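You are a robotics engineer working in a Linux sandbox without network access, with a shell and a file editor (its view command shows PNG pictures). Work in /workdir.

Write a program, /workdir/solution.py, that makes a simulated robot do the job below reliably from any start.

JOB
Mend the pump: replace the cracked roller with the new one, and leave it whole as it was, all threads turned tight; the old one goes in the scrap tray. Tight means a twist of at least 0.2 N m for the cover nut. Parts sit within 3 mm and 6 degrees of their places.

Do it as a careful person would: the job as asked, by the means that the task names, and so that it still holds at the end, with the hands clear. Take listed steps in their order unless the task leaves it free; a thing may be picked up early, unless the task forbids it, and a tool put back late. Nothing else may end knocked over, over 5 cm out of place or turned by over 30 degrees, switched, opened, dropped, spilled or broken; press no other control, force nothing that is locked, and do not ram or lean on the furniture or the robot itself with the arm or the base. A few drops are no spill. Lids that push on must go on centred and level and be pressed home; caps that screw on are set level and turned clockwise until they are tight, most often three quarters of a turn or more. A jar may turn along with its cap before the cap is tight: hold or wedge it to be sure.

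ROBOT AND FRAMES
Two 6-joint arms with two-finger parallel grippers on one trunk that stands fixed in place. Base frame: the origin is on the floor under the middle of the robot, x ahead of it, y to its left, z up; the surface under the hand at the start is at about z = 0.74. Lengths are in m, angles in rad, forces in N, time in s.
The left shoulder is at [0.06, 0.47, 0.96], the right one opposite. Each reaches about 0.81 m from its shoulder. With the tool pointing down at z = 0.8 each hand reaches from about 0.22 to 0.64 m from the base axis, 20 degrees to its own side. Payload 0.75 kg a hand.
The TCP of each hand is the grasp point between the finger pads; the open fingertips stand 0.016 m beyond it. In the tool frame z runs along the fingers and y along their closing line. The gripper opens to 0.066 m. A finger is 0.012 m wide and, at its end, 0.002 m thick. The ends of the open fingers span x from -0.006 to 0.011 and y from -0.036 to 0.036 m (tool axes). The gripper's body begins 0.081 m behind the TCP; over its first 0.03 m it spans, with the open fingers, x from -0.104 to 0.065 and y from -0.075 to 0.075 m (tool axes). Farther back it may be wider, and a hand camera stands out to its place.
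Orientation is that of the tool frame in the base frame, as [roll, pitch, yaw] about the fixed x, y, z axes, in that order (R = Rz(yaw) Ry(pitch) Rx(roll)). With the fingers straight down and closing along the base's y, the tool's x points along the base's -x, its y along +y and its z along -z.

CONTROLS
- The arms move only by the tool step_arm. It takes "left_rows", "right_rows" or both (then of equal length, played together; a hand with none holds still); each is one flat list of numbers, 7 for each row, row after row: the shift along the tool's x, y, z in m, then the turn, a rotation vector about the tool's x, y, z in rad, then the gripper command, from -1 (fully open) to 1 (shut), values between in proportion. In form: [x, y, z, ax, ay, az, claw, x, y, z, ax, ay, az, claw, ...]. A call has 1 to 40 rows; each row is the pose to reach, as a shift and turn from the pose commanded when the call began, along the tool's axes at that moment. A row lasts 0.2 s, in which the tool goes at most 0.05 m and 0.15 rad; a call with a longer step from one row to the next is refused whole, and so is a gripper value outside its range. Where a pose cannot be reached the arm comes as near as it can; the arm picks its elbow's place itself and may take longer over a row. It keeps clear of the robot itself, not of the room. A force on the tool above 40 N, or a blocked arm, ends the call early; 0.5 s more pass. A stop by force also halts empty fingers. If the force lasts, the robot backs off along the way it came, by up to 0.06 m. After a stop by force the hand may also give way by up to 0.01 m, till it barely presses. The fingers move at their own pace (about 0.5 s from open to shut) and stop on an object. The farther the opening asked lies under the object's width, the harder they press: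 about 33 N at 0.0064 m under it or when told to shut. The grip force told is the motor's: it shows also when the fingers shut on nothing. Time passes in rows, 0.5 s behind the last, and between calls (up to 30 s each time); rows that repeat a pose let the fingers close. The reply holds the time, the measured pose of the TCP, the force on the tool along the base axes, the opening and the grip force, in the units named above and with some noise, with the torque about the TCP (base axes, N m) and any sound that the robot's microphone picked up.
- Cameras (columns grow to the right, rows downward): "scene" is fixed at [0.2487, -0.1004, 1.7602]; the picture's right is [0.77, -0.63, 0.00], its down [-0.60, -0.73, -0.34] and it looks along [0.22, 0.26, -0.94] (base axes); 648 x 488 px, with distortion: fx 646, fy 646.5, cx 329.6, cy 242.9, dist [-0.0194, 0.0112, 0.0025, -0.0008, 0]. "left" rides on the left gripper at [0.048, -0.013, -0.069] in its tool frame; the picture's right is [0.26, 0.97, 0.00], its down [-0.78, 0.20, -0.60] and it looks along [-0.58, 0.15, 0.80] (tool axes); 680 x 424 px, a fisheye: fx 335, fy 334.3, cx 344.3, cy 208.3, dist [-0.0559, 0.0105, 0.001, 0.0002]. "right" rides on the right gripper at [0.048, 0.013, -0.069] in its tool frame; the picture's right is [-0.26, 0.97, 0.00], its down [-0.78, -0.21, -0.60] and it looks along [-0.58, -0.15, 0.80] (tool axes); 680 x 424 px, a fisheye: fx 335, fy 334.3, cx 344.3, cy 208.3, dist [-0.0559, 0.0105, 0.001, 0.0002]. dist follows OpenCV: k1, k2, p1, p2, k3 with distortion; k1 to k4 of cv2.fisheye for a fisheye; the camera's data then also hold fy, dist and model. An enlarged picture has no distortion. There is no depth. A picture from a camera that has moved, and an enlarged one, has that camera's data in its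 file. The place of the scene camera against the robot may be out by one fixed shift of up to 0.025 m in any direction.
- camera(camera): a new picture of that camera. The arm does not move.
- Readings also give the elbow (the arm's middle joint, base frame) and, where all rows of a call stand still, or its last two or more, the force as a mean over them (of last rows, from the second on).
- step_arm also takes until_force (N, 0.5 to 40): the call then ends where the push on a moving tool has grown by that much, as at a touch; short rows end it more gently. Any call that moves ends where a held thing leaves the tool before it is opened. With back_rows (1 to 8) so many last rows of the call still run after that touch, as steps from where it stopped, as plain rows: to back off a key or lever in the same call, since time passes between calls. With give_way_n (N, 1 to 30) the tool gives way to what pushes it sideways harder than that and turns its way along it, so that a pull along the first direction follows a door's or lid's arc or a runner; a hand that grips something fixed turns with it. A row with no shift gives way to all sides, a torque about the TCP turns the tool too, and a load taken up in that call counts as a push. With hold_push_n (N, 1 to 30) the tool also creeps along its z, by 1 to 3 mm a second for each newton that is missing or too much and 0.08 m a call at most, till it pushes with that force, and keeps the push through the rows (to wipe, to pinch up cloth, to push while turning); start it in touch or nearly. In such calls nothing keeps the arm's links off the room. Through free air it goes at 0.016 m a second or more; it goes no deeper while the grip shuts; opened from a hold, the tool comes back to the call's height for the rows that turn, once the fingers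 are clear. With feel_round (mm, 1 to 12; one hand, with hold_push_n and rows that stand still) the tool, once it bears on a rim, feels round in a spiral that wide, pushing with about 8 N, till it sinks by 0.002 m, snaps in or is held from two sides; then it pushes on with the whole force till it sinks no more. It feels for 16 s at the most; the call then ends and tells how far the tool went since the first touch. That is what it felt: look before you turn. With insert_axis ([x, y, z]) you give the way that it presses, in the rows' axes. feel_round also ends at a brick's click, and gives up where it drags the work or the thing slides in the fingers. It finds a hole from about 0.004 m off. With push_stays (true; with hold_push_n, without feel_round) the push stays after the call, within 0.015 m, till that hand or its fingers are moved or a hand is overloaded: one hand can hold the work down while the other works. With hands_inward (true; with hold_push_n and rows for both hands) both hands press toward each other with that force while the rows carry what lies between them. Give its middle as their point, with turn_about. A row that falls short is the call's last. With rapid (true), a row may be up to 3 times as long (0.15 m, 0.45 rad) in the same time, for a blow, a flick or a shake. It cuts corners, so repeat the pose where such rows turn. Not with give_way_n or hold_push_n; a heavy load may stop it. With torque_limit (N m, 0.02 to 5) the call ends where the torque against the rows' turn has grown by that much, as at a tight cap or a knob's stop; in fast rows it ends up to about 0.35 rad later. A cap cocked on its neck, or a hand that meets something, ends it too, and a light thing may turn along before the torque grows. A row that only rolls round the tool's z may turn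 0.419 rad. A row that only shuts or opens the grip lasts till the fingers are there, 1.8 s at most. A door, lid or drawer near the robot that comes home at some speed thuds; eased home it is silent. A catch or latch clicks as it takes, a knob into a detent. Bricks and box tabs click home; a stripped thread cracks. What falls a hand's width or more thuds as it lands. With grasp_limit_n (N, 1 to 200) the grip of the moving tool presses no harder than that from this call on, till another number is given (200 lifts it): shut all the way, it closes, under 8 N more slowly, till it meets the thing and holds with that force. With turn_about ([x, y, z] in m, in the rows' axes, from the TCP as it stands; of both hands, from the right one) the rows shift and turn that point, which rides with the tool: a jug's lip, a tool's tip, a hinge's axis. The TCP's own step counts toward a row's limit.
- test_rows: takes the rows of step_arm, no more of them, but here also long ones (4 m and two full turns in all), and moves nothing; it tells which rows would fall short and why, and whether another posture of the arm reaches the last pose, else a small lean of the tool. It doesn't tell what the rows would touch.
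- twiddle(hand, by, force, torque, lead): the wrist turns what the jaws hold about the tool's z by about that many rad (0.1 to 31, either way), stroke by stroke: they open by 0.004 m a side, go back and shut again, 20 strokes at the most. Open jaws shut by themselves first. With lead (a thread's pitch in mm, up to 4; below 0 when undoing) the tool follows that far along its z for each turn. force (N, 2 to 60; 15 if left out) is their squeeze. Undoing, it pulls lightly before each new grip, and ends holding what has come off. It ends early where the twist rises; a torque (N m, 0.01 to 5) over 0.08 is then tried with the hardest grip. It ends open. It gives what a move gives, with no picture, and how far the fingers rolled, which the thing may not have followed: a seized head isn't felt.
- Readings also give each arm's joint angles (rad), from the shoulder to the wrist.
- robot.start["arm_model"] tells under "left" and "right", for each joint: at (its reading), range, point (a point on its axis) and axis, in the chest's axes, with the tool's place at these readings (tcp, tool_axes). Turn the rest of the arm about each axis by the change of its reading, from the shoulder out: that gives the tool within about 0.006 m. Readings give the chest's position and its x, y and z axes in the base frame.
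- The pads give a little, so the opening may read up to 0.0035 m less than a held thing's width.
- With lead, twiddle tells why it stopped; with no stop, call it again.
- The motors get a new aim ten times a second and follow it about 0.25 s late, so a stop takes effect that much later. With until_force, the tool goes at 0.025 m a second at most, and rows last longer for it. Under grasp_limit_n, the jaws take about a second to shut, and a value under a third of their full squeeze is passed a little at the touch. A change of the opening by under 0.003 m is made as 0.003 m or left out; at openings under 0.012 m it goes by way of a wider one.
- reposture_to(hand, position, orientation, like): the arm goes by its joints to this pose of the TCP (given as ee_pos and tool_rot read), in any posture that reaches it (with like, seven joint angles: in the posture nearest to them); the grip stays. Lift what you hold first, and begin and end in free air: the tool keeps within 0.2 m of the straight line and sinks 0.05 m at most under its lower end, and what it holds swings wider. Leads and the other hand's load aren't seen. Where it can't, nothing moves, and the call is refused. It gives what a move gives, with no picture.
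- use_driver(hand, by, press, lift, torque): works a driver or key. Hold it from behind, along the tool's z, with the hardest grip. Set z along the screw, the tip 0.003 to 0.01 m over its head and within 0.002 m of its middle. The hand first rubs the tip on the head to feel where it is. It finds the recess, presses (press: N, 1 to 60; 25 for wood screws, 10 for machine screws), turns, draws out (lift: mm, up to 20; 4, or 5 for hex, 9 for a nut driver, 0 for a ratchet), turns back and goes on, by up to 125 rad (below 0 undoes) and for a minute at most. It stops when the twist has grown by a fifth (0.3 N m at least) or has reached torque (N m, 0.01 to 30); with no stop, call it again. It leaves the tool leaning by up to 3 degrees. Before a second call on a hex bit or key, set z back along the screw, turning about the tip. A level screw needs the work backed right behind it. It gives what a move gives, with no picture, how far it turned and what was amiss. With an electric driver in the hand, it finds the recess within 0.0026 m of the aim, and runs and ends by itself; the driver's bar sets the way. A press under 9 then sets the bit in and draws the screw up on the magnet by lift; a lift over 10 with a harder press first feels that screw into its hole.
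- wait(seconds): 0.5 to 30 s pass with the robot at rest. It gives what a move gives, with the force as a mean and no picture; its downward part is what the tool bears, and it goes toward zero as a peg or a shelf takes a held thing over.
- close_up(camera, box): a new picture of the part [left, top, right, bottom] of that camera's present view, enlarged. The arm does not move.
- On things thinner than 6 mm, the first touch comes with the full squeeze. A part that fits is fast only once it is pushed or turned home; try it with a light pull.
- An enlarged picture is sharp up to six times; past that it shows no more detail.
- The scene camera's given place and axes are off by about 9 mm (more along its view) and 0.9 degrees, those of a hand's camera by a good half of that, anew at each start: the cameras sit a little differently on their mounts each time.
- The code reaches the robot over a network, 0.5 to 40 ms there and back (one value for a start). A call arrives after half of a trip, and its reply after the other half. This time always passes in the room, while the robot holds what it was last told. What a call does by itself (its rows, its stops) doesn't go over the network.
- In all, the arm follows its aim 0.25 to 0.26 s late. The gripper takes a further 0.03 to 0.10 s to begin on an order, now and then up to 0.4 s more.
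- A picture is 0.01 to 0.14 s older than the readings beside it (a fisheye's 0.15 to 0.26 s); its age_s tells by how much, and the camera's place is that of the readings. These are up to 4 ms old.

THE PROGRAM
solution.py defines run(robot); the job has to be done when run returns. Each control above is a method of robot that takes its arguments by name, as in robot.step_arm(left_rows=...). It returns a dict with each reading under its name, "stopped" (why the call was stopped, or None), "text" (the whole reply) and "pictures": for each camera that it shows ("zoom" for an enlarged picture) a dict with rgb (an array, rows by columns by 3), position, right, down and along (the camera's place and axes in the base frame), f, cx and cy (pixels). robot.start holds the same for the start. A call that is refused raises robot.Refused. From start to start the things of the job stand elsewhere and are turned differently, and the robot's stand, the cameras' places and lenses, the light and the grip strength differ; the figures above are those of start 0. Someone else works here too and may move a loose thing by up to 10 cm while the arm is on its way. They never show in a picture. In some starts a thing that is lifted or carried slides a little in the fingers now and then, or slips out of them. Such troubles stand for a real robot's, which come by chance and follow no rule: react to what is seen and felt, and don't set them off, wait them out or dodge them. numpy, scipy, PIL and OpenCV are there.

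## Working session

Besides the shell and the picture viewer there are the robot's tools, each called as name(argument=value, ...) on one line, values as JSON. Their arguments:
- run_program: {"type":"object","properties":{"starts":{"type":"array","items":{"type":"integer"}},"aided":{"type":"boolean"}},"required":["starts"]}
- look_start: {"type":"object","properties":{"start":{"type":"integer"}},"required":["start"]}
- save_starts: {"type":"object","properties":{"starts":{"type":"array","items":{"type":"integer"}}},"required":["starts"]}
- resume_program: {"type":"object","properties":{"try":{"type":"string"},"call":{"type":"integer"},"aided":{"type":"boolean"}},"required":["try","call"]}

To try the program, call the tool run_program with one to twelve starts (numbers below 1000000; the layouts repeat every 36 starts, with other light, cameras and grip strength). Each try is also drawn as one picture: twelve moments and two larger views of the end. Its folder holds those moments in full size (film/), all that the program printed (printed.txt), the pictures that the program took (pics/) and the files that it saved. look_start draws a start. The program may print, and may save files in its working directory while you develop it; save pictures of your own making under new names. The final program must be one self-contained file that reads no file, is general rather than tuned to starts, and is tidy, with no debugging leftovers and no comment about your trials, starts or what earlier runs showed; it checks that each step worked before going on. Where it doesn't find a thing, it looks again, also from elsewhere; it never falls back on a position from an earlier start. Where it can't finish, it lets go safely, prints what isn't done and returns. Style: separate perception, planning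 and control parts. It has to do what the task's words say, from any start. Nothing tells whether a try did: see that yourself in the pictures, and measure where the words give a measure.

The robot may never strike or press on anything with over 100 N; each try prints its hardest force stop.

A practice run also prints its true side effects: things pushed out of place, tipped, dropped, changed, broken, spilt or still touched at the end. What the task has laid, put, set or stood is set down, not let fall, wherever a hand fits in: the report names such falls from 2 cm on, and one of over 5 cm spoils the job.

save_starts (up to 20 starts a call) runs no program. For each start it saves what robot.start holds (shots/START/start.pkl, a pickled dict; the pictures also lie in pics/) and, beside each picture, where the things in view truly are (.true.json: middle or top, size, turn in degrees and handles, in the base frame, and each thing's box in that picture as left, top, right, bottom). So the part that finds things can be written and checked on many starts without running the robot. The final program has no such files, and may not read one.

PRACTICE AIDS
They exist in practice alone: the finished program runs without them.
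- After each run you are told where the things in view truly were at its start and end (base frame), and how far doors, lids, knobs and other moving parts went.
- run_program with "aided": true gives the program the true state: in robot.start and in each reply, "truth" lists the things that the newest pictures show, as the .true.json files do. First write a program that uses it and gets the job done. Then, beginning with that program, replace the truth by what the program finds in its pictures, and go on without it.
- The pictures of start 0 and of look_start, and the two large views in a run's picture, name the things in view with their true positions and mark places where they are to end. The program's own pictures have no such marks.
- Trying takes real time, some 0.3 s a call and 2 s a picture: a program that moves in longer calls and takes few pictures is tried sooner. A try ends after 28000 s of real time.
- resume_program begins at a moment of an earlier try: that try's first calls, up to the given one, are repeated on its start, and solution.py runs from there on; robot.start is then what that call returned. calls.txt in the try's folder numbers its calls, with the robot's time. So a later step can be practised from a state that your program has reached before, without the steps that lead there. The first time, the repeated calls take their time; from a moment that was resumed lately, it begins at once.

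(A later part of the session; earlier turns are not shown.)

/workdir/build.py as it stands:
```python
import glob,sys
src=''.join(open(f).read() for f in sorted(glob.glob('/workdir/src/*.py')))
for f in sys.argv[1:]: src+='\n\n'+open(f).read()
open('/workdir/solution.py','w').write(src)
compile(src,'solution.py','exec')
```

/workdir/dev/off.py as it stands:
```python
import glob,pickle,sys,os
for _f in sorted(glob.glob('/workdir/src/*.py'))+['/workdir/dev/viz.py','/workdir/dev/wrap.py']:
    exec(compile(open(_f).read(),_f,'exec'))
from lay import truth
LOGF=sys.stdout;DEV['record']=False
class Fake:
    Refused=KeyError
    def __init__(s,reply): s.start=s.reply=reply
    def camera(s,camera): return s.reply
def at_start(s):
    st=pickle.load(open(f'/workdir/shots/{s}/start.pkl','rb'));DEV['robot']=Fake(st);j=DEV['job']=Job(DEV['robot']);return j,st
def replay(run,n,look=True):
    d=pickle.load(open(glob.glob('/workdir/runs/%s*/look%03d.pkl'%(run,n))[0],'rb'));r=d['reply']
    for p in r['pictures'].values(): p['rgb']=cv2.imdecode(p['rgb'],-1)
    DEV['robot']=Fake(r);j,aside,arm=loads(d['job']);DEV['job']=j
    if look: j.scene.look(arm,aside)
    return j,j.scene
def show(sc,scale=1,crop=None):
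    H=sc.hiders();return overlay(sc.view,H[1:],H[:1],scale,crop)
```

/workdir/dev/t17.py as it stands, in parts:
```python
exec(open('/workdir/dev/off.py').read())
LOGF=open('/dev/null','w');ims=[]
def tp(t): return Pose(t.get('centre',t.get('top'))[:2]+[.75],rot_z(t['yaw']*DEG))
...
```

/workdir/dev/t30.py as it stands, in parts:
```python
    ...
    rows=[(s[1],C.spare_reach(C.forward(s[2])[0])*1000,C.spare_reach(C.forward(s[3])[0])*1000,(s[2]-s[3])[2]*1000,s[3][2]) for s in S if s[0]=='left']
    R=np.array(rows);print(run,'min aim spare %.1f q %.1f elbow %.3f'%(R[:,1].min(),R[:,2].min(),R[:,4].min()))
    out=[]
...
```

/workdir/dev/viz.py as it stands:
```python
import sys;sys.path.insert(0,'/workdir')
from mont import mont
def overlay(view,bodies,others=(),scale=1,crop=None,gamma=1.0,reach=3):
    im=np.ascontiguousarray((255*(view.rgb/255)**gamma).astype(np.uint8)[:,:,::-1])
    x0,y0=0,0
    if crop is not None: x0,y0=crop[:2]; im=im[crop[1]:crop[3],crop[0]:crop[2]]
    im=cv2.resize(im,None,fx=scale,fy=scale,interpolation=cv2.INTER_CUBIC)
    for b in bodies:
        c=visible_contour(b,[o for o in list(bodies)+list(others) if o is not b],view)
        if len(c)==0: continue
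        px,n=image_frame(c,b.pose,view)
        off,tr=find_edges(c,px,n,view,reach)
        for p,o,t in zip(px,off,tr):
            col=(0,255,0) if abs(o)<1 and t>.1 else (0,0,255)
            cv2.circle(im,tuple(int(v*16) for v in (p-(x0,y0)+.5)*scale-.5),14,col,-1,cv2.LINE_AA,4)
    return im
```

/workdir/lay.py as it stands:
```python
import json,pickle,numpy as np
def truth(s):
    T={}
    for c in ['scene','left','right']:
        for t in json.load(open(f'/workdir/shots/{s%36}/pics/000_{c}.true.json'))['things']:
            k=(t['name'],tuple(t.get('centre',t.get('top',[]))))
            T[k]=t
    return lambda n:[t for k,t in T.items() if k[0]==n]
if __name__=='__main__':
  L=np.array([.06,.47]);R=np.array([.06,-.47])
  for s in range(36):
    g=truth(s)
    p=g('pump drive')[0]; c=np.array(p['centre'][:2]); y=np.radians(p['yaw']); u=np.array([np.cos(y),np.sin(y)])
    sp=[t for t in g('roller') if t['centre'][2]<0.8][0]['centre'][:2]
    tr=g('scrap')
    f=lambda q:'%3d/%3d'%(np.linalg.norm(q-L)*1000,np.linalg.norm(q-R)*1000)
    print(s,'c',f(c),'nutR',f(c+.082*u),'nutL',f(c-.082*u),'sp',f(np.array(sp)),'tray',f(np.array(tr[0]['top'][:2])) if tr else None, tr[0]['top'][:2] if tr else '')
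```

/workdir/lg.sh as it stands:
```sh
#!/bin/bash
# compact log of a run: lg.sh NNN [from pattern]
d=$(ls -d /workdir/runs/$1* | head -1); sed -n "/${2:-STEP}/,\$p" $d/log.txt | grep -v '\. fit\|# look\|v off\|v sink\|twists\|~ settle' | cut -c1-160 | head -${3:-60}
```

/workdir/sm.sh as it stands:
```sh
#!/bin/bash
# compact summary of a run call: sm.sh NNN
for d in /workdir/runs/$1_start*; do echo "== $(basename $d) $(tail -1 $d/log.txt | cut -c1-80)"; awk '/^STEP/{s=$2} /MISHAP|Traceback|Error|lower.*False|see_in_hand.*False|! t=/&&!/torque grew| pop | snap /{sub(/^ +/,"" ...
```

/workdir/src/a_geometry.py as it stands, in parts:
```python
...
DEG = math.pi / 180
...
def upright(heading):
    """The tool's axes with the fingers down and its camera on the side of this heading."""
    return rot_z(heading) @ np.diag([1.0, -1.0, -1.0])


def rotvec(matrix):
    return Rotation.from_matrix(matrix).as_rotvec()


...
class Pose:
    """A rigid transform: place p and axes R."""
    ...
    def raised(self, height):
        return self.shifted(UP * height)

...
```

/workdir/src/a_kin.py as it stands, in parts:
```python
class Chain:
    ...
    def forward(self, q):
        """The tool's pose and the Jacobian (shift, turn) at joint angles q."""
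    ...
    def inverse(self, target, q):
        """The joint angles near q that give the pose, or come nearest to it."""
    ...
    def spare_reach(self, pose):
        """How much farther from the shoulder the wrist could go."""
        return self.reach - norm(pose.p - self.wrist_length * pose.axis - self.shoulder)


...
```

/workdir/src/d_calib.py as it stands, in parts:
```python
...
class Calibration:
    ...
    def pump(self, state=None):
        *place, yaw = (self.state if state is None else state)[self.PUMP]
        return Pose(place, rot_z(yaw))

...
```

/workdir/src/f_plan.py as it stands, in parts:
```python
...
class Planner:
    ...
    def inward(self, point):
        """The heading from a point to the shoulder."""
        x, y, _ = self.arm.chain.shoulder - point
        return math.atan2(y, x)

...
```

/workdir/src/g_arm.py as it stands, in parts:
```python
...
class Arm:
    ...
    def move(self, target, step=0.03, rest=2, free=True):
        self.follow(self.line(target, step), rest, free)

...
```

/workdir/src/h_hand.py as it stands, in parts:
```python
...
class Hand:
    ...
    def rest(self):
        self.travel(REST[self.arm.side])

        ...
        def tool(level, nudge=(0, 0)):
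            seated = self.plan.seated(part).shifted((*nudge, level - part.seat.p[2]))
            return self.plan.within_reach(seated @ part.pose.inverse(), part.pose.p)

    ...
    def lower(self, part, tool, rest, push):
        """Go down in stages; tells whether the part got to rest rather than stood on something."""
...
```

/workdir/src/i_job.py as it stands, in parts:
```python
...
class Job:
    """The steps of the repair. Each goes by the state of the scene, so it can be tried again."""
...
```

```bash
cd /workdir && ./lg.sh 037_start51 'STEP 7' 140 | tail -92 | grep -v '> search\|get_clear' | cut -c1-130 | head -50; ./sm.sh 037 | grep -v '^  \[[0-9]*\] L[0-9]* MISHAP Mishap(.\(out of\|the cover is no\)' | cut -c1-170 | head -90
```

```text
 = see_on_bench cracked roller -> True TRUE [ 108. -157.    0.] y-67 t0 | est [ 106.7 -158.2   -2. ] y97 t0.3
 ! t=668.7 None None True w 33.0 F [0.8 0.6 1.5]
MISHAP Mishap('out of reach') t=669
STEP 7 put the cracked roller in the scrap tray t=680.1
> take_from_bench cracked roller t=680
 = see_on_bench cracked roller -> True TRUE [ 108. -157.    0.] y-67 t0 | est [ 112.1 -154.4   -2.1] y97 t0.2
 = see_on_bench cracked roller -> True TRUE [ 108. -157.    0.] y-67 t0 | est [ 112.1 -154.4   -2.2] y97 t0.1
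 = see_on_bench cracked roller -> True TRUE [ 108. -157.    0.] y-67 t0 | est [ 112.5 -153.9   -2.3] y97 t0.1
 = hold cracked roller -> None TRUE [ 109. -157.    1.] y-67 t0 | est [ 112.7 -154.3   -2.3] y97 t0.1
= scrap_pose cracked roller -> None TRUE [ 107. -158.   23.] y-67 t0 | est [ 111.1 -155.4   19.6] y97 t0.1
> park cracked roller . t=701
 = parking cracked roller . -> [219.  -54.  752.8] TRUE [ 107. -158.   23.] y-67 t0 | est [ 111.1 -155.4   19.6] y97 t0.1
 > set_down cracked roller [219.  -54.3 788.8] t=701
  ! t=710.6 None None True w 20.8 F [-0.3 -0.5  2.2]
MISHAP Mishap('out of reach') t=711
 > park cracked roller t=717
  = parking cracked roller None -> [489.  252.  753.1] TRUE [ -81. -140.  259.] y2 t1 | est [ -79.8 -140.3  257.1] y167 t0.2
  > set_down cracked roller [489.2 251.8 789.1] t=717
  = see_on_bench cracked roller -> True TRUE [-188.   67.    0.] y-29 t0 | est [-187.5   68.4   -0.1] y134 t0.1
STEP 7 put the cracked roller in the scrap tray t=731.5
> take_from_bench cracked roller t=732
 = see_on_bench cracked roller -> True TRUE [-188.   67.    0.] y-29 t0 | est [-187.8   68.6    0.1] y134 t0.1
 = see_on_bench cracked roller -> True TRUE [-188.   67.    0.] y-29 t0 | est [-187.7   68.9    0.2] y134 t0.2
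 = hold cracked roller -> None TRUE [-187.   66.    1.] y-29 t0 | est [-187.3   68.7    0.2] y134 t0.2
= scrap_pose cracked roller -> None TRUE [-186.   66.   25.] y-29 t0 | est [-186.6   68.1   25. ] y134 t0.2
> park cracked roller . t=745
 = parking cracked roller . -> [219.  -54.  753.1] TRUE [-186.   66.   25.] y-29 t0 | est [-186.6   68.1   25. ] y134 t0.2
 > set_down cracked roller [218.8 -53.3 787.4] t=745
  ! t=755.6 None None True w 20.7 F [-0.3 -0.6  1.3]
MISHAP Mishap('out of reach') t=756
 > park cracked roller t=762
  = parking cracked roller None -> [489.  252.  753.1] TRUE [ -83. -137.  261.] y-2 t1 | est [ -82.  -137.3  258.8] y161 t0.3
  > set_down cracked roller [488.4 252.4 787.4] t=762
  = see_on_bench cracked roller -> True TRUE [-187.   66.    0.] y-29 t0 | est [-187.4   67.3   -0.2] y135 t0.2
STEP 7 put the cracked roller in the scrap tray t=776.8
> take_from_bench cracked roller t=777
 = see_on_bench cracked roller -> True TRUE [-187.   66.    0.] y-29 t0 | est [-187.7   67.3   -0.1] y135 t0.2
 = see_on_bench cracked roller -> True TRUE [-187.   66.    0.] y-29 t0 | est [-187.8   68.     0.6] y135 t0.2
 = hold cracked roller -> None TRUE [-187.   66.    0.] y-29 t0 | est [-187.5   67.9    0.6] y135 t0.2
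= scrap_pose cracked roller -> None TRUE [-187.   66.   23.] y-29 t0 | est [-187.4   66.7   23.2] y135 t0.1
> park cracked roller . t=789
 = parking cracked roller . -> [219.  -54.  753.1] TRUE [-187.   66.   23.] y-29 t0 | est [-187.4   66.7   23.2] y135 t0.1
 > set_down cracked roller [219.2 -54.8 788. ] t=789
  ! t=801.5 None None True w 20.7 F [-0.9  0.6  0.9]
MISHAP Mishap('out of reach') t=802
 > park cracked roller t=808
  = parking cracked roller None -> [489.  252.  753.1] TRUE [ -81. -137.  261.] y-2 t0 | est [ -80.3 -138.2  260.2] y161 t0.2
  > set_down cracked roller [489.7 251.6 788. ] t=808
  = see_on_bench cracked roller -> True TRUE [-187.   67.    0.] y-29 t0 | est [-186.4   69.2   -0.2] y134 t0.2
STEP 7 put the cracked roller in the scrap tray t=822.5
== 037_start114 END t=1158
  [13] L363 = lower right cover nut . 0.1060 0.0060 -> False TRUE [ 84.   2. 112.] y127 t0 | est [ 83.8   1.5 112.4] y-77 t0.5
  [13] L371 = lower right cover nut . 0.1060 0.0060 -> False TRUE [ 84.   2. 112.] y127 t0 | est [ 83.4   1.1 111.9] y-77 t0.0
  wring 0.3546 0.3125
== 037_start116 END t=1358
  [13] L437 = lower right cover nut . 0.1060 0.0060 -> False TRUE [ 82.   0. 111.] y-54 t1 | est [ 81.4   0.2 111. ] y9 t1.3
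  [13] L446 = lower right cover nut . 0.1060 0.0060 -> False TRUE [ 86.   1. 113.] y-54 t2 | est [ 86.5   1.3 113.1] y9 t2.4
  [13] L454 = lower right cover nut . 0.1060 0.0060 -> False TRUE [ 87.   2. 113.] y-54 t2 | est [ 86.8   1.9 113.4] y9 t2.9
  wring 0.3250 0.3260
== 037_start119 END t=1286
  [12] L336 = lower left cover nut . 0.1060 0.0060 -> False TRUE [-82.   2. 111.] y-87 t0 | est [-81.2   1.4 111.3] y-4 t0.2
  [13] L409 ! t=1043.6 stopped in row 2 (left hand): the force on the tool passed its limit at 43 N (the readings are from after the stop) None False w 30.8 F [ 0
  [13] L411 MISHAP Mishap('stopped in row 2 (left hand): the force on the tool passed its limit at 43 N (the readings are from after the stop)') t=1044
  wring 0.3381 0.3307
== 037_start120 END t=1183
  [4] L144 ! t=512.4 stopped in row 7 (left hand): the held thing left the tool None False w 0.0 F [-1.6  0.7 -0.4]
  [4] L145 MISHAP Mishap('stopped in row 7 (left hand): the held thing left the tool') t=512
  wring
== 037_start126 END t=1285
  [13] L435 = lower right cover nut . 0.1060 0.0060 -> False TRUE [ 82.   2. 112.] y-167 t0 | est [ 82.7   1.5 111.2] y-1 t0.3
  [13] L444 = lower right cover nut . 0.1060 0.0060 -> False TRUE [ 82.   2. 112.] y-167 t1 | est [ 82.5   0.9 110.2] y-1 t0.7
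  [13] L453 = lower right cover nut . 0.1060 0.0060 -> False TRUE [ 82.   2. 112.] y-167 t0 | est [ 83.2   1.  111.1] y-2 t0.2
  [13] L463 = lower right cover nut . 0.1060 0.0060 -> False TRUE [ 82.  -0. 112.] y-167 t0 | est [ 83.1  -1.3 111.7] y-1 t0.2
  wring 0.3460 0.3288
== 037_start132 END t=1236
  [11] L324 = lower cover . 0.0950 0.0060 -> False TRUE [  2.   1. 113.] y0 t1 | est [  2.3   2.6 113.3] y0 t0.7
  [13] L401 = lower right cover nut . 0.1060 0.0060 -> False TRUE [ 83.   1. 112.] y-171 t1 | est [ 82.7   1.3 112. ] y0 t0.6
  [13] L410 = lower right cover nut . 0.1060 0.0060 -> False TRUE [ 83.   1. 111.] y-170 t0 | est [ 83.    0.7 111.7] y0 t0.1
  wring 0.3224 0.3235
== 037_start134 END t=1237
  [13] L377 = lower right cover nut . 0.1060 0.0060 -> False TRUE [ 82.   1. 111.] y-117 t1 | est [ 82.7   1.  111. ] y-50 t0.2
  wring 0.2962 0.3289
== 037_start136 END t=1294
  wring 0.3333 0.3342
== 037_start137 END t=1305
  wring 0.3395 0.3276
== 037_start143 END t=1538
  wring 0.3223 0.3285
== 037_start50 END t=1213
  [11] L323 = lower cover . 0.0950 0.0060 -> False TRUE [  1.   0. 112.] y0 t1 | est [  2.3   0.2 112.2] y0 t0.5
  wring 0.3322 0.3236
== 037_start51 END t=924
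  [7] L231 ! t=668.7 None None True w 33.0 F [0.8 0.6 1.5]
  [7] L253 ! t=710.6 None None True w 20.8 F [-0.3 -0.5  2.2]
  [7] L280 ! t=755.6 None None True w 20.7 F [-0.3 -0.6  1.3]
  [7] L307 ! t=801.5 None None True w 20.7 F [-0.9  0.6  0.9]
  [7] L334 ! t=848.3 None None True w 20.6 F [0.6 0.5 0.9]
  [7] L362 ! t=896.3 None None True w 20.6 F [-0.5 -0.1  0.6]
  wring
```

```bash
cd /workdir && cat src/b_shapes.py | sed -n 150,322p; cat src/c_search.py
```

```text
    outward: tuple
    colour: str = "black"
    weight: float = 1.0
    spacing: float = 0.7

    def edges(self, eye):
        start, end = np.array(self.start, float), np.array(self.end, float)
        points = np.linspace(start, end, max(6, int(norm(end - start) / self.spacing)))[1:-1]
        n = unit(np.cross(end - start, eye - points))
        return points, n * np.sign(n @ self.outward)[:, None]

    def hit(self, eye, rays):
        return np.full(len(rays), np.inf)


@dataclass(frozen=True)
class Rim:
    """A level circle, in mm, that is lighter (shade 1) or darker (shade -1) inside than outside."""
    radius: float
    level: float
    shade: int
    at: tuple = (0.0, 0.0)
    near_side_only: bool = False
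    colour: str = "hole"
    weight: float = 0.45

    def moved(self, x, y, z):
        return replace(self, at=(self.at[0] + x, self.at[1] + y), level=self.level + z)

    def edges(self, eye):
        out = circle(1.0, int(6 * self.radius))
        points = np.column_stack([self.radius * out + self.at, np.full(len(out), self.level)])
        out = np.column_stack([out, np.zeros(len(out))])
        n = unit(np.cross(np.cross(UP, out), eye - points))
        n *= np.sign(np.sum(n * out, axis=1))[:, None]
        shown = (np.sum(unit(eye - points) * out, axis=1) > 0.1) | (not self.near_side_only)
        return points[shown], n[shown]

    def hit(self, eye, rays):
        return np.full(len(rays), np.inf)


@dataclass
class Body:
    """Solids that move together; the pose is in m."""
    solids: list
    pose: Pose = field(default_factory=Pose)


@dataclass(frozen=True)
class Probe:
    """Points, in mm, that show a tint (sign 1) or do not (sign -1) at one of some heights."""
    tint: str
    sign: int
    heights: tuple
    points: np.ndarray


@dataclass(frozen=True, eq=False)
class Kind:
    """What a thing looks like and how it is held. Its origin is the middle of its foot; sizes in mm."""
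    solids: list
    probes: list
    symmetry: float = 0.0
    width: float = 0.0
    grip_level: float = 0.0
    lying: "Kind" = None

    @property
    def prisms(self):
        return [solid for solid in self.solids if isinstance(solid, Prism)]

    @property
    def radius(self):
        return max(norm(np.abs(solid.at) + solid.half) + solid.radius for solid in self.prisms)

    @property
    def height(self):
        return max(solid.top for solid in self.prisms)


def mirrored(*points):
    return np.array([(sx * x, sy * y) for x, y in points for sx in (1, -1) for sy in (1, -1)], float)


def disc_probes(tint, inner, outer, top):
    return [Probe(tint, 1, (top,), np.vstack([circle(radius, 12) for radius in inner])),
            Probe("board", 1, (top,), circle(outer, 16))]


def roller_kind(colour, tint):
    body = Prism(colour, 11, 0, 30, spacing=1)
    lying = Kind([Barrel(body), Prism("glass", 1, 0, 22, half=(10, 14), weight=0)],
                 [Probe(tint, 1, (13,), mirrored((2, 3), (2, 11), (6, 3), (6, 11))),
                  Probe("board", 1, (11,), mirrored((3, 25), (12, 24), (18, 4), (18, 14)))],
                 symmetry=math.pi, width=21, grip_level=20)
    return Kind([body, Rim(4.3, 30, -1), Rim(11, 30, 1, near_side_only=True)],
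                disc_probes(tint, (7.5,), 16, 30), width=21, grip_level=34, lying=lying)


STUD_X, STUD_TOP, PIN_TOP, SHAFT_TOP = 82.0, 112.0, 119.0, 143.0
PINS = circle(25.0, 3, 270 * DEG)

DRIVE = Kind(
    [Prism("white", 6, 3, 75, half=(99, 64), fillet=6, spacing=3), Prism("dark", 52.9, 75, 94.8, bore=42),
     Prism("dark", 0.01, 0, 15, at=(0, -70), half=(103, 1.5), weight=0),
     Ridge((-94, -70.3, 64.5), (94, -70.3, 64.5), (0, 0, 1), "dark", weight=0.3, spacing=3),
     Prism("tube", 41, 75, 88, bore=36.5, weight=0), Prism("steel", 36, 75, 82, weight=0),
     Prism("steel", 4, 82, SHAFT_TOP, weight=0),
     *(solid for side in (1, -1) for solid in (
         Prism("dark", 0.01, 75, 94, at=(side * 62, 0), half=(12, 7.87)),
         Prism("dark", 11.9, 75, 94.8, at=(side * STUD_X, 0)),
         Prism("steel", 3, 95, STUD_TOP, at=(side * STUD_X, 0), weight=0),
         Prism("tube", 3, 82, 88, at=(side * 39, 54), half=(0, 20), weight=0)))],
    [Probe("light", 1, (75,), mirrored((92, 57), (92, 35), (65, 57), (70, 40), (30, 60))),
     Probe("dark", 1, (95,), np.vstack([mirrored((82, 5), (66, 0)), circle(48, 12)])),
     Probe("board", 1, (0, 75), mirrored((118, 20), (118, 60), (95, 83), (55, 83), (20, 83)))],
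    symmetry=math.pi)
NUT = Kind([Prism("black", 12.72, 4.6, 15.3, spacing=1), Prism("black", 8, 0, 4.6, weight=0)],
           disc_probes("dark", (8,), 18, 15), width=24, grip_level=22.5)
CAP = Kind([Prism("red", 11.9, 0, 16.2, fillet=1.5, spacing=1)],
           disc_probes("red", (3, 8), 17, 16), width=23, grip_level=19)
PLATE = Kind([Prism("steel", 33, 0, 4, spacing=1.5), Prism("steel", 11, 4, 21, weight=0), Rim(4.7, 21, -1),
              *(Rim(4, 4, -1, tuple(pin)) for pin in PINS)],
             disc_probes("light", (17, 28), 39, 4), symmetry=120 * DEG, width=21, grip_level=23)
COVER = Kind([Prism("black", 3.1, 61.2, 79.2, half=(16.76, 3.83), fillet=3.1, spacing=1),
              Prism("glass", 47, 5, 61, weight=0),
              *(Prism("glass", 53 - abs(x) / 2, 0, 5, at=(x, 0), weight=0) for x in (-82, -55, -28, 0, 28, 55, 82))],
             [Probe("dark", 1, (78,), mirrored((3, 3), (9, 3), (15, 3))),
              Probe("dark", -1, (61, 79), mirrored((26, 3), (5, 13), (16, 13)))],
             symmetry=math.pi, width=13, grip_level=83)
ROLLER = roller_kind("roller", "light")
CRACKED_ROLLER = roller_kind("brown", "brown")
TRAY = Kind([Prism("yellow", 8, 0, 26, half=(42, 32))],
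            [Probe("yellow", 1, (4, 26), mirrored((44, 12), (44, 32), (25, 34), (8, 34), (20, 20))),
             Probe("yellow", -1, (0, 26), mirrored((57, 12), (57, 32), (38, 47), (12, 47)))],
            symmetry=math.pi)
TRAY_FLOOR = 4.0


def finger_ridges(opening):
    """The contours of the two fingertips, in the tool frame."""
    y = opening / MM / 2 - 0.07
    return [ridge for s in (1, -1) for ridge in (
        Ridge((8.24, s * y, 16), (-0.69, s * y, 16), (0, -s, 1)),
        Ridge((-1.55, s * (y + 0.1), 15), (-9.76, s * (y + 2.3), -8), (-1, -s, 0)),
        Ridge((8.94, s * (y + 2.33), 15), (12.34, s * (y + 9.59), -2), (1, s * 0.2, 1)))]


def finger_hulls(opening, margin=0.8):
    """The room that the two fingers take up, in the tool frame."""
    y, m = opening / MM / 2, margin
    tip = [(x, dy, 16 + m) for x in (-1.2 - m, 8.7 + m) for dy in (-m, 2 + m)]
    waist = [(x, dy, -32) for x in (-19 - m, 18.4 + m) for dy in (4.5 - m, 22.7 + m)]
    root = [(x, dy, z) for x in (-28, 32) for dy in (6, 32) for z in (-38, -75)]
    return [Hull([(x, s * (y + dy), z) for x, dy, z in corners])
            for s in (1, -1) for corners in (tip + waist, waist + root)]


@cache
def hand_points(opening):
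    """Points on the fingers, the gripper's body, its camera and the wrist, in the tool frame (m)."""
    depths, points = (0, 25, 45, 55, 70), []
    for depth in range(0, 81, 8):
        near, far, thick = (np.interp(depth, depths, sizes) for sizes in (
            (9, 14, 18, 23, 28), (-1, -10, -19.5, -23, -28), (2, 13, 22, 25.5, 27)))
        points += [(x, s * (opening / MM / 2 + y), 16 - depth) for x in np.linspace(far, near, 5)
                   for y in (0.096 * depth, thick) for s in (1, -1)]
    for xs, half_width, z in (((-32, 32), 75, -72), ((-104, -40), 28, -95), ((40, 65), 24, -61)):
        ys = np.linspace(-half_width, half_width, half_width // 6)
        points += [(x, y, z) for x in np.linspace(*xs, 6) for y in ys]
    points += [(*xy, z) for xy in circle(55, 10) for z in (-130, -165, -200, -235)]
    return np.array(points) * MM


# ============================================================================ perception: searching the bench by colour

CELL = 3 * MM
GRID = np.stack(np.meshgrid(np.arange(0.12, 0.78, CELL), np.arange(-0.36, 0.66, CELL), indexing="ij"), axis=-1)
BOARD_COLOUR = np.array([85.0, 115.0, 145.0])


def cell_points(height):
    return np.dstack([GRID, np.full(GRID.shape[:2], height)])


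def tints(view):
    """How much each pixel belongs to each class of colour, with the blue board as the white balance."""
    rgb = view.smooth + 3
    bluish = (rgb[..., 2] - rgb[..., 0] > 0.11 * rgb.sum(axis=2)) & (rgb.sum(axis=2) > 150)
    if bluish.sum() > 2000:
        rgb = rgb * (BOARD_COLOUR / np.percentile(rgb[bluish], 60, axis=0)).astype(np.float32)
    light = rgb.sum(axis=2) / BOARD_COLOUR.sum()
    r, g, b = np.moveaxis(rgb / rgb.sum(axis=2, keepdims=True), 2, 0)
    board = ramp(b - r, 0.09, 0.12) * ramp(light, 0.25, 0.35)
    grey = ramp(np.abs(b - r), 0.14, 0.09)
    yellow = ramp(g - b, 0.14, 0.2) * ramp(r - g, -0.02, 0.02)
    return {"board": board,
            "light": grey * ramp(light, 0.72, 0.95),
            "dark": ramp(light, 0.8, 0.62) * (1 - board) * ramp(r - b, 0.2, 0.1),
            "red": ramp(r - g, 0.17, 0.24),
            "brown": ramp(r - b, 0.1, 0.17) * ramp(r - g, 0.24, 0.17) * ramp(r - g, 0.02, 0.05) * (1 - yellow),
            "yellow": yellow}


def open_pixels(view, hiders):
    """The part of a picture that the lens shows and that none of these bodies hides."""
    columns, rows = np.meshgrid(np.arange(view.size[0]), np.arange(view.size[1]))
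    seen = np.hypot(columns - view.centre[0], rows - view.centre[1]) < 0.92 * view.focal[0] * FISHEYE_RIM
    hidden = np.zeros(seen.shape, np.uint8)
    for body in hiders:
        for solid in body.solids:
            if isinstance(solid, (Prism, Hull)):
                pixels = view.project(body.pose(solid.skin() * MM))
                pixels = pixels[np.abs(pixels).max(axis=1) < 2000].astype(np.int32)
                if len(pixels):
                    cv2.fillConvexPoly(hidden, cv2.convexHull(pixels), 1)
    return seen & (cv2.dilate(hidden, np.ones((5, 5), np.uint8)) == 0)


class Chart:
    """The tints of one view laid out on the bench's grid: 1 for yes, -1 for no, 0 where hidden."""

    def __init__(self, view, level, hiders):
        self.view, self.level, self.pixels = view, level, {}
        seen = open_pixels(view, hiders)
        self.votes = {name: ((2 * tint - 1) * seen).astype(np.float32) for name, tint in tints(view).items()}

    def layer(self, tint, height):
        if height not in self.pixels:
            pixels = self.view.project(cell_points(self.level + height * MM))
            self.pixels[height] = np.clip(pixels, -10, 5000).astype(np.float32)
        return cv2.remap(self.votes[tint], self.pixels[height], None, cv2.INTER_LINEAR)

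    def vote(self, tint, points):
        pixels = np.clip(self.view.project(points), -10, 5000).astype(np.float32)
        return float(cv2.remap(self.votes[tint], pixels[None], None, cv2.INTER_LINEAR).mean())

    def match(self, kind, bonus=0.0, count=1):
        """The best places for a thing of this kind, as (score, pose); bonus is added to the map of scores."""
        layers = [np.max([probe.sign * self.layer(probe.tint, z) for z in probe.heights], axis=0)
                  for probe in kind.probes]
        yaws = np.arange(0, math.pi, CELL * 2 / (kind.radius * MM)) if kind.symmetry == math.pi else [0.0]
        scores = np.zeros((len(yaws), *GRID.shape[:2]), np.float32)
        for score, yaw in zip(scores, yaws):
            for probe, layer in zip(kind.probes, layers):
                cells = np.round(probe.points @ rot_z(yaw)[:2, :2].T * MM / CELL).astype(int)
                half = np.abs(cells).max()
                padded = np.pad(layer, half)
                for i, j in cells + half:
                    score += padded[i:i + layer.shape[0], j:j + layer.shape[1]] / (len(cells) * len(layers))
        best, found = scores.max(axis=0), []
        ranking = cv2.GaussianBlur(best, (0, 0), 0.8) + bonus
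        for _ in range(count):
            i, j = np.unravel_index(ranking.argmax(), ranking.shape)
            found.append((float(best[i, j]), Pose([*GRID[i, j], self.level], rot_z(yaws[scores[:, i, j].argmax()]))))
            ranking = ranking - 9 * (np.linalg.norm(GRID - GRID[i, j], axis=2) < 20 * MM)
        return found
```

```bash
cd /workdir && sed -n 424,472p runs/037_start126/log.txt | cut -c1-150; echo; sed -n 392,412p runs/037_start119/log.txt | cut -c1-150
```

```text
 = see_on_bench right cover nut -> True TRUE [-177.  129.    0.] y-99 t0 | est [-177.2  129.4    0.5] y66 t0.1
 = hold right cover nut -> None TRUE [-177.  130.    0.] y-99 t0 | est [-177.5  129.6    0.5] y66 t0.1
> put_in_pump right cover nut t=951
 # look 82 True 1 0.97/162 d[-0.6  0.  -0.1] [ 0.  -0.  -0.1]
  . fit right cover nut 1.00/53 d[ 0.3 -1.2 -0. ] [-0.2 -0.1 -0. ]
 = see_in_hand right cover nut -> True TRUE [ 81.  -0. 192.] y-167 t6 | est [ 82.5   0.4 192.6] y-1 t5.8
 # look 83 True 1 0.96/139 d[0.2 0.1 0.3] [ 0. -0.  0.]
  . fit right cover nut 1.00/41 d[ 0.2 -0.1 -0.2] [ 0. -0. -0.]
 = see_in_hand right cover nut -> True TRUE [ 81.  -0. 127.] y-167 t0 | est [ 81.5  -0.1 126.3] y-1 t0.3
  v sink 10.0 [ 1.3  0.2 -6.5] z 134.7 F [-4.4  5.4  2.6]
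  v sink 5.9 [-0.   0.  -0.3] z 134.4 F [-3.9  3.4  5.3]
 = lower right cover nut . 0.1060 0.0060 -> False TRUE [ 82.   2. 112.] y-167 t0 | est [ 82.7   1.5 111.2] y-1 t0.3
 > draw_off right cover nut t=970
  v off [0.5 0.  0.7] z 140.1 F [-6.4  6.7 -1.5] w 24.1
 # look 84 True 1 0.96/136 d[ 0.4 -0.3  1.2] [-0.1 -0.1  0. ]
  . fit right cover nut 1.00/41 d[ 0.2 -0.1 -0.1] [ 0.1 -0.  -0. ]
 = see_in_hand right cover nut -> True TRUE [ 83.   2. 124.] y-167 t0 | est [ 82.7   0.2 122.4] y-1 t0.2
  v sink 9.9 [ 0.9  0.1 -4.9] z 136.5 F [-0.1 -0.3  1.1]
  v sink 7.5 [-0.2  0.  -2.7] z 133.8 F [ 1.3 -2.6  9.3]
  v off [ 0.7 -0.2  7.2] z 133.6 F [ 5.2 -4.7  4.6] w 24.1
 = lower right cover nut . 0.1060 0.0060 -> False TRUE [ 82.   2. 112.] y-167 t1 | est [ 82.5   0.9 110.2] y-1 t0.7
 > draw_off right cover nut t=979
  v off [ 0.6 -0.8  0.1] z 138.8 F [ 6.4 -8.  -0.9] w 24.1
  v off [-0.3  0.8  0.3] z 149.0 F [-2.5  4.2 -0.5] w 24.1
 # look 85 True 1 0.96/138 d[-0.3  0.4  0.1] [ 0. -0. -0.]
  . fit right cover nut 1.00/39 d[0.2 0.  0. ] [ 0. -0. -0.]
 = see_in_hand right cover nut -> True TRUE [ 81.  -0. 124.] y-167 t0 | est [ 81.4  -0.7 123.3] y-1 t0.1
  v sink 8.7 [-0.9 -0.9 -5.1] z 134.9 F [-5.6  6.4  4. ]
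  v sink 6.1 [-0.3  0.2 -0.5] z 134.4 F [-6.9  7.8  6. ]
 = lower right cover nut . 0.1060 0.0060 -> False TRUE [ 82.   2. 112.] y-167 t0 | est [ 83.2   1.  111.1] y-2 t0.2
 > draw_off right cover nut t=988
  v off [ 0.3 -0.5 -3.4] z 136.0 F [-4.8  5.6 -1.7] w 24.1
  v off [-0.9 -0.3 -2.2] z 138.8 F [-4.2  3.9 -1.7] w 24.1
  v off [-1.  -0.  -1.1] z 147.7 F [-2.7  4.8 -1.2] w 24.1
 # look 86 True 1 0.96/138 d[-0.1  0.3  0.1] [ 0.   0.  -0.1]
  . fit right cover nut 1.00/43 d[0.2 0.1 0.1] [ 0. -0. -0.]
 = see_in_hand right cover nut -> True TRUE [ 81.   2. 126.] y-167 t0 | est [ 81.6   1.  126.2] y-1 t0.1
  v sink 10.0 [-0.9 -0.8 -5.8] z 135.3 F [-4.2  6.4  1.5]
  v sink 6.7 [ 0.5  0.  -0.5] z 134.8 F [-3.1  3.9  2.8]
 = lower right cover nut . 0.1060 0.0060 -> False TRUE [ 82.  -0. 112.] y-167 t0 | est [ 83.1  -1.3 111.7] y-1 t0.2
 > draw_off right cover nut t=1000
  v off [ 0.3  0.1 -5.1] z 134.7 F [-2.2  3.9 -0.9] w 24.1
  v off [-0.5 -0.6  0.6] z 140.3 F [ 0.7 -0.2 -3.6] w 24.1
 # look 87 True 1 0.96/143 d[-0.1  0.1  0.1] [ 0.  -0.   0.1]
  . fit right cover nut 0.98/40 d[0.2 0.1 0.1] [-0.1 -0.  -0. ]
 = see_in_hand right cover nut -> True TRUE [ 82.  -0. 126.] y-167 t0 | est [ 82.3  -0.8 125.8] y-1 t0.2
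  v sink 9.0 [ 0.1  0.9 -5.2] z 134.8 F [ 0.3 -1.5  1.1]
  v sink 6.2 [-0.8 -1.  -4.3] z 130.5 F [ 3.7 -4.1  0.8]
  v off [-0.  -1.3  2.8] z 128.9 F [ 3.6 -4.7  6.8] w 24.1

   . fit right cover nut 0.91/68 d[0.  0.2 0.3] [-0.  -0.1 -0. ]
  = offset_from_seat right cover nut -> [-0.2  0.   6.3] TRUE [ 82.   0. 106.] y176 t0 | est [ 82.   0. 106.] y0 t0.0
 = nut_height right cover nut -> 0.0060 TRUE [ 82.   0. 106.] y176 t0 | est [ 82.   0. 106.] y0 t0.0
   # look 76 True 1 0.86/130 d[ 0.3 -0.4 -0.1] [ 0.  -0.   0.2]
   . fit right cover nut 0.97/72 d[-0.1  0.1 -1.1] [-0.1 -0.1 -0. ]
  = offset_from_seat right cover nut -> [-0.1 -0.1  4.9] TRUE [ 82.   0. 105.] y72 t0 | est [ 82.  -0. 106.] y0 t0.0
 = nut_height right cover nut -> 0.0049 TRUE [ 82.   0. 105.] y72 t0 | est [ 82.   -0.  104.9] y0 t0.0
 ~ settle 4s [0.7 0.  0.1] [0.3 0.2 0.1]
   # look 77 True 1 0.86/139 d[ 0.2 -0.1  0.1] [ 0.  -0.   0.1]
   . fit right cover nut 0.97/61 d[-0.   0.1 -0.9] [-0. -0. -0.]
  = offset_from_seat right cover nut -> [-0.1 -0.   4. ] TRUE [ 82.   0. 104.] y70 t0 | est [ 82.    0.  104.9] y0 t0.0
 = nut_height right cover nut -> 0.0040 TRUE [ 82.   0. 104.] y70 t0 | est [ 82.  -0. 104.] y0 t0.0
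 ~ settle 8s [-0.4 -1.1  1.5] [-0.2 -0.3  0.1]
   # look 78 True 1 0.91/170 d[-0.3  0.  -0.2] [0.  0.  0.1]
   . fit right cover nut 0.94/46 d[-0.1  0.1 -0.9] [-0.1  0.   0. ]
  = offset_from_seat right cover nut -> [-0.1 -0.1  3. ] TRUE [ 82.   0. 103.] y142 t0 | est [ 82.  -0. 104.] y0 t0.0
 = nut_height right cover nut -> 0.0030 TRUE [ 82.   0. 103.] y142 t0 | est [ 82.  -0. 103.] y0 t0.0
 ! t=1043.6 stopped in row 2 (left hand): the force on the tool passed its limit at 43 N (the readings are from after the stop); the commanded pose is
 ~ settle 7s [ 6.3  2.9 10.2] [-0.6 -0.9  0.5]
MISHAP Mishap('stopped in row 2 (left hand): the force on the tool passed its limit at 43 N (the readings are from after the stop); the commanded pose
> get_clear t=1044
```

```bash
cd /workdir/dev && cat > t49.py <<'E'
import off
from off import *
off.LOGF=open('/dev/null','w')
j,sc=replay('037_start119',78)
S=pickle.load(open('/workdir/runs/037_start119/sends.pkl','rb'))
for x in S:
    if 1030<x[1]<1045:
        T=sc.pump.inverse()@sc.calibration.tool('left',x[3]);A=sc.pump.inverse()@sc.calibration.tool('left',x[2])
        print('%.1f'%x[1],'at',T.p*1000,'yaw %.0f'%(T.yaw/DEG),'aim',A.p*1000,'F',x[4],'lead',(x[2]-x[3])*1000,'w %.1f'%(x[8]*1000),'spare %.1f'%(j.left.arm.chain.spare_reach(sc.calibration.tool('left',x[3]))*1000))
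E
python3 t49.py; cat ../src/a_kin.py
```

```text
1036.5 at [ 77.7   5.3 135.5] yaw -150 aim [ 83.   -0.1 128.2] F [ 3.4 -1.9  4.8] lead [11.3  7.3  9.7  4.2 -6.1 10.4] w 30.6 spare 13.1
1038.0 at [ 77.7   5.3 135.4] yaw -150 aim [ 81.8  -2.4 117. ] F [-3.6  7.1  7.4] lead [12.1 24.3 13.4  3.8 -5.1  7.6] w 30.6 spare 13.2
1038.9 at [ 77.8   5.3 135.3] yaw -150 aim [ 81.   -1.6 118.7] F [ 0.8  3.3 13.6] lead [10.8 23.3  9.4  1.9 -0.8  3.4] w 30.4 spare 13.3
1040.0 at [ 77.7   5.4 135.1] yaw -149 aim [ 81.   -1.6 118.7] F [-3.   7.1 18.4] lead [11.  19.5 16.3  1.9 -6.   0.5] w 30.4 spare 13.0
1040.9 at [ 77.8   5.4 135.1] yaw -149 aim [ 81.   -1.6 118.6] F [-1.1  8.  22.2] lead [10.6 21.8 11.8  2.1 -2.4  1.1] w 30.1 spare 13.0
1041.8 at [ 77.9   5.9 134.8] yaw -149 aim [ 81.1  -1.6 118.6] F [ 5.8  1.6 33.4] lead [10.6 17.2 19.7  3.4 -6.2  1.3] w 30.1 spare 12.5
1042.7 at [ 78.1   5.6 134.8] yaw -149 aim [ 81.1  -1.5 118.6] F [ 0.7  7.7 30.2] lead [10.7 20.7 13.1  1.6 -2.   1.4] w 29.7 spare 12.5
1043.6 at [ 77.8   5.5 135.7] yaw -150 aim [ 77.8   5.5 135.7] F [ 0.7 -2.5  5.7] lead [0. 0. 0. 0. 0. 0.] w 30.8 spare 13.2


class Chain:
    """The kinematics of one arm, from the model that the robot gives."""

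    def __init__(self, model, chest):
        self.used = [j for j, axis in enumerate(model["axis"]) if norm(axis) > 0]
        self.at = np.array(model["at"])[self.used]
        self.range = np.array(model["range"])[self.used]
        self.points = chest(np.array(model["point"])[self.used])
        self.axes = unit(np.array(model["axis"])[self.used] @ chest.R.T)
        self.tool = chest @ Pose(model["tcp"], rot(rotvec(np.array(model["tool_axes"]).T)))
        self.shoulder = self.points[1]
        self.reach = norm(self.points[2] - self.points[1]) + norm(self.points[4] - self.points[2])
        self.wrist_length = norm(self.tool.p - self.points[4])

    def forward(self, q):
        """The tool's pose and the Jacobian (shift, turn) at joint angles q."""
        turns = Rotation.from_rotvec(self.axes * (q - self.at)[:, None]).as_matrix()
        p, R, points, axes = np.zeros(3), np.eye(3), [], []
        for point, axis, turn in zip(self.points, self.axes, turns):
            points.append(R @ point + p)
            axes.append(R @ axis)
            p, R = p + R @ (point - turn @ point), R @ turn
        pose = Pose(p, R) @ self.tool
        return pose, np.vstack([np.cross(axes, pose.p - np.array(points)).T, np.array(axes).T])

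    def inverse(self, target, q):
        """The joint angles near q that give the pose, or come nearest to it."""
        for _ in range(30):
            pose, jacobian = self.forward(q)
            miss = difference(target, pose)
            if np.abs(miss).max() < 1e-6:
                break
            damping = 1e-7 + 0.05 * miss[:3] @ miss[:3]
            step = np.linalg.solve(jacobian.T @ jacobian + damping * np.eye(6), jacobian.T @ miss)
            q = q + step / max(1.0, np.abs(step).max() / 0.4)
        return q

    def spare_reach(self, pose):
        """How much farther from the shoulder the wrist could go."""
        return self.reach - norm(pose.p - self.wrist_length * pose.axis - self.shoulder)


def difference(a, b):
    """Shift and turn that take pose b to pose a."""
    return np.concatenate([a.p - b.p, rotvec(a.R @ b.R.T)])


def nudged(pose, change, pivot):
    return pose.turned(change[3:], pivot).shifted(change[:3])


def spread(shift, turn, axes=np.eye(3)):
    """A covariance of shift and turn from their sizes along and about the given axes."""
    frame = np.kron(np.eye(2), axes)
    return frame @ np.diag(np.concatenate([np.ones(3) * shift, np.ones(3) * turn]) ** 2) @ frame.T
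```

```bash
cd /workdir/dev && sed -i 's/1030<x\[1\]<1045/1005<x[1]<1037/' t49.py && python3 t49.py; grep -n ' 10[0-4][0-9]\.[0-9] s camera' ../runs/037_start119/calls.txt
```

```text
1005.9 at [ 82.4   1.  126.9] yaw -150 aim [ 82.3  -0.8 120.2] F [-4.7  4.  -0.3] lead [ 2.2 10.   2.4 -1.9  0.7  2.8] w 31.1 spare 12.9
1006.8 at [ 81.9   0.3 127.1] yaw -150 aim [ 82.7  -0.3 132.8] F [ 6.6 -7.2  0.3] lead [  2.6 -15.4  11.   -2.8  -5.3   2.3] w 31.1 spare 12.7
1017.8 at [ 83.5   0.1 131.8] yaw -150 aim [ 81.9   0.3 127.1] F [-4.4  5.3 -0.8] lead [-2.7 10.3 -4.5  0.6  4.4 -4. ] w 30.6 spare 13.0
1019.0 at [ 82.6   0.  129. ] yaw -150 aim [ 79.8  -0.7 118.2] F [-0.4  0.5  1.5] lead [-3.5 20.2 -3.5  1.   5.7 -3.8] w 30.6 spare 13.8
1019.9 at [ 81.5  -1.9 122.3] yaw -150 aim [ 79.9  -0.7 118.5] F [-5.2  5.1  0. ] lead [ -3.1  12.4 -11.3  -0.8   5.8  -1.2] w 30.6 spare 14.9
1020.8 at [ 82.6   0.2 129.2] yaw -150 aim [ 81.9   2.1 134.5] F [ 5.  -6.  -0.5] lead [ -2.8  -3.8 -10.2   0.2   6.4  -1. ] w 30.6 spare 14.8
1021.7 at [ 82.7   0.4 128.4] yaw -150 aim [ 80.7   0.4 120.9] F [ 1.6 -2.1  0.9] lead [-2.4 17.7 -9.7 -1.1  7.7 -2.1] w 30.6 spare 15.2
1022.6 at [ 80.8  -0.4 125.7] yaw -150 aim [ 80.7   0.5 120.7] F [-4.9  6.  -1.1] lead [-0.3  8.4  0.5 -1.9 -7.6  1.9] w 30.6 spare 14.9
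1023.5 at [ 81.8   1.4 126.7] yaw -150 aim [ 82.1  -0.9 120.3] F [-6.3  5.8 -1.5] lead [  3.1  -2.   24.8  -0.8 -16.7   3.1] w 30.6 spare 12.7
1024.4 at [ 80.3  -1.1 122.6] yaw -150 aim [ 82.6  -0.2 132.8] F [ 7.5 -8.7 -0.9] lead [  2.2  -5.2 -23.3   0.1  15.7  -6.2] w 30.6 spare 14.7
1025.3 at [ 83.   -0.1 128.2] yaw -150 aim [ 83.3   0.7 134.6] F [ 2.6 -2.1 -0.6] lead [ -0.3 -12.7   3.8  -0.4  -2.9  -2.6] w 30.6 spare 13.8
1036.5 at [ 77.7   5.3 135.5] yaw -150 aim [ 83.   -0.1 128.2] F [ 3.4 -1.9  4.8] lead [11.3  7.3  9.7  4.2 -6.1 10.4] w 30.6 spare 13.1
550:550 1001.7 s camera
566:566 1036.5 s camera
```

```bash
cd /workdir && cat > dev/x_reach.py <<'E'
def run(robot):
    job=Job(robot);out=open('reach.txt','w')
    job.right.rest()
    for hand,sg in ((job.left,1),(job.right,-1)):
        arm=hand.arm
        if sg<0: job.left.rest()
        arm.move(Pose((0.32,sg*0.1,1.0),upright(math.pi)))
        origin=arm.chain.forward(arm.aim)[0].inverse()
        for x in (0.17,0.19,0.21,0.23,0.25,0.28):
            for y in (0.3,0.2,0.1,0.03,-0.03,-0.08):
                res=[]
                for turn in (-130,-90,-45,0,45,90,130):
                    p=np.array([x,sg*y,0.785]);T=Pose(p,upright(hand.plan.inward(p)+turn*DEG));rows=[]
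                    for pose in (T.raised(.17),T):
                        st=origin@pose;rows+=[*st.p,*rotvec(st.R),0.0]
                    r=robot.test_rows(**{arm.side+'_rows':[float(v) for v in rows]})
                    print(arm.side,x,sg*y,turn,r['text'].replace('\n',' | ')[:400],file=out,flush=True)
E
python3 build.py dev/x_reach.py
```

```text
(no output)
```

run_program(starts=[51], aided=true)

```text
start 51: the program ran to its end; ended at 20 s after 508 calls; force stops 0; side effects: none; picture: runs/038_start51/film.png
truly, at the start (base frame, m): pump drive middle [0.401, 0.078, 0.821], turned -95.0 degrees; roller middle [0.281, 0.22, 0.765], turned -61.0 degrees; roller middle [0.412, 0.056, 0.847], turned -95.0 degrees; roller plate middle [0.401, 0.078, 0.872], turned -95.0 degrees; pump cover middle [0.401, 0.078, 0.884], turned -95.0 degrees; shaft cap middle [0.401, 0.078, 0.891], turned -95.0 degrees; cover nut middle [0.408, 0.16, 0.858], turned -95.0 degrees; cover nut middle [0.394, -0.004, 0.858], turned -95.0 degrees; cracked roller middle [0.377, 0.08, 0.847], turned -95.0 degrees; scrap top [0.471, -0.126, 0.754], turned 24.0 degrees; blue kit board middle [0.359, 0.001, 0.745], turned -89.0 degrees; scrap tray middle [0.471, -0.126, 0.763], turned 24.0 degrees; green lead middle [0.489, 0.345, 0.743]; sample label middle [0.436, -0.435, 0.815], turned -90.0 degrees
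truly, at the end (base frame, m): pump drive middle [0.401, 0.078, 0.821], turned -95.0 degrees; roller middle [0.281, 0.22, 0.765], turned -61.0 degrees; roller middle [0.412, 0.056, 0.847], turned -95.0 degrees; roller plate middle [0.401, 0.078, 0.872], turned -95.0 degrees; pump cover middle [0.401, 0.078, 0.884], turned -95.0 degrees; shaft cap middle [0.401, 0.078, 0.891], turned -95.0 degrees; cover nut middle [0.408, 0.16, 0.858], turned -95.0 degrees; cover nut middle [0.394, -0.004, 0.858], turned -95.0 degrees; cracked roller middle [0.377, 0.08, 0.847], turned -95.0 degrees; scrap top [0.471, -0.126, 0.754], turned 24.0 degrees; blue kit board middle [0.359, 0.001, 0.745], turned -89.0 degrees; scrap tray middle [0.471, -0.126, 0.763], turned 24.0 degrees; sample label middle [0.436, -0.435, 0.815], turned -90.0 degrees; purple lead middle [0.489, 0.45, 0.743]; green lead middle [0.489, 0.345, 0.743]; black lead middle [0.489, 0.555, 0.743]
truly, parts that move: brown mailer left inner wall turns from 90 (shut) to 0 (open) degrees: 0 at the start, 0 to 0 on the way, 0 at the end; brown mailer left wall top turns from 90 (shut) to 0 (open) degrees: 0 at the start, 0 to 0 on the way, 0 at the end; brown mailer left outer wall turns from 90 (shut) to 0 (open) degrees: 0 at the start, 0 to 0 on the way, 0 at the end
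```

```bash
cd /workdir && cut -d' ' -f5- runs/038_start51/reach.txt | sed 's/[0-9.]\+/N/g' | sort | uniq -c | sort -rn | head -8 | cut -c1-420; python3 - <<'E'
import collections,re
D=collections.OrderedDict()
for l in open('/workdir/runs/038_start51/reach.txt'):
    s,x,y,t,rest=l.split(' ',4)
    D.setdefault((s,x),collections.OrderedDict()).setdefault(y,[]).append('.' if 'short' not in rest or 'none' in rest.lower() else 'X')
for k,v in D.items(): print(k,'  '.join('%s:%s'%(y,''.join(r)) for y,r in v.items()))
E
```

```text
    163 every row is in reach
     89 right hand would fall short: row N (row N: the arm would meet the robot's body; short by N m and N rad; no clear posture reaches the last pose from here)
     87 left hand would fall short: row N (row N: the arm would meet the robot's body; short by N m and N rad; no clear posture reaches the last pose from here)
     28 right hand would fall short: row N (row N: the arm would meet the robot's body; short by N m and N rad; no clear posture reaches the last pose from here; it does with the tool turned by [-N, N, N] rad about the base axes)
     19 left hand would fall short: row N (row N: the arm would meet the robot's body; short by N m and N rad; no clear posture reaches the last pose from here; it does with the tool turned by [-N, N, N] rad about the base axes)
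     16 right hand would fall short: row N, N (row N: joint N at its end (N is at the shoulder); short by N m and N rad; another posture of the arm reaches the last pose)
     16 left hand would fall short: row N, N (row N: joint N at its end (N is at the shoulder); short by N m and N rad; another posture of the arm reaches the last pose)
     12 left hand would fall short: row N (row N: the arm would meet the robot's body; short by N m and N rad; no clear posture reaches the last pose from here; it does with the tool turned by [N, N, N] rad about the base axes)
('left', '0.17') 0.3:XXXXXXX  0.2:XXXXXXX  0.1:XXXXXXX  0.03:XXXXXXX  -0.03:XXXXXXX  -0.08:XXXXXXX
('left', '0.19') 0.3:XXXXXXX  0.2:XXXXXXX  0.1:XXXXXXX  0.03:XXXXXXX  -0.03:XXXXXXX  -0.08:XXXXXXX
('left', '0.21') 0.3:.XXX.XX  0.2:XXXXXXX  0.1:XXXXXXX  0.03:XXXXXXX  -0.03:X.XXX.X  -0.08:X.XXX.X
('left', '0.23') 0.3:.XXX.XX  0.2:X.XX..X  0.1:X.XX..X  0.03:X.XX..X  -0.03:X.XX..X  -0.08:XXXXXXX
('left', '0.25') 0.3:.......  0.2:X......  0.1:X......  0.03:X......  -0.03:X......  -0.08:XXXXXXX
('left', '0.28') 0.3:.......  0.2:X......  0.1:X......  0.03:X......  -0.03:X......  -0.08:XXXXXXX
('right', '0.17') -0.3:XXXXXXX  -0.2:XXXXXXX  -0.1:XXXXXXX  -0.03:XXXXXXX  0.03:XXXXXXX  0.08:XXXXXXX
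('right', '0.19') -0.3:XXXXXXX  -0.2:XXXXXXX  -0.1:XXXXXXX  -0.03:XXXXXXX  0.03:XXXXXXX  0.08:XXXXXXX
('right', '0.21') -0.3:XX.XXX.  -0.2:XXXXXXX  -0.1:XXXXXXX  -0.03:XXXXXXX  0.03:X.XXXXX  0.08:X.XXX.X
('right', '0.23') -0.3:XX.XXX.  -0.2:X..XX.X  -0.1:X..XX.X  -0.03:X..XX.X  0.03:X..XX.X  0.08:XXXXXXX
('right', '0.25') -0.3:.......  -0.2:......X  -0.1:......X  -0.03:......X  0.03:......X  0.08:XXXXXXX
('right', '0.28') -0.3:.......  -0.2:......X  -0.1:......X  -0.03:......X  0.03:......X  0.08:XXXXXXX
```

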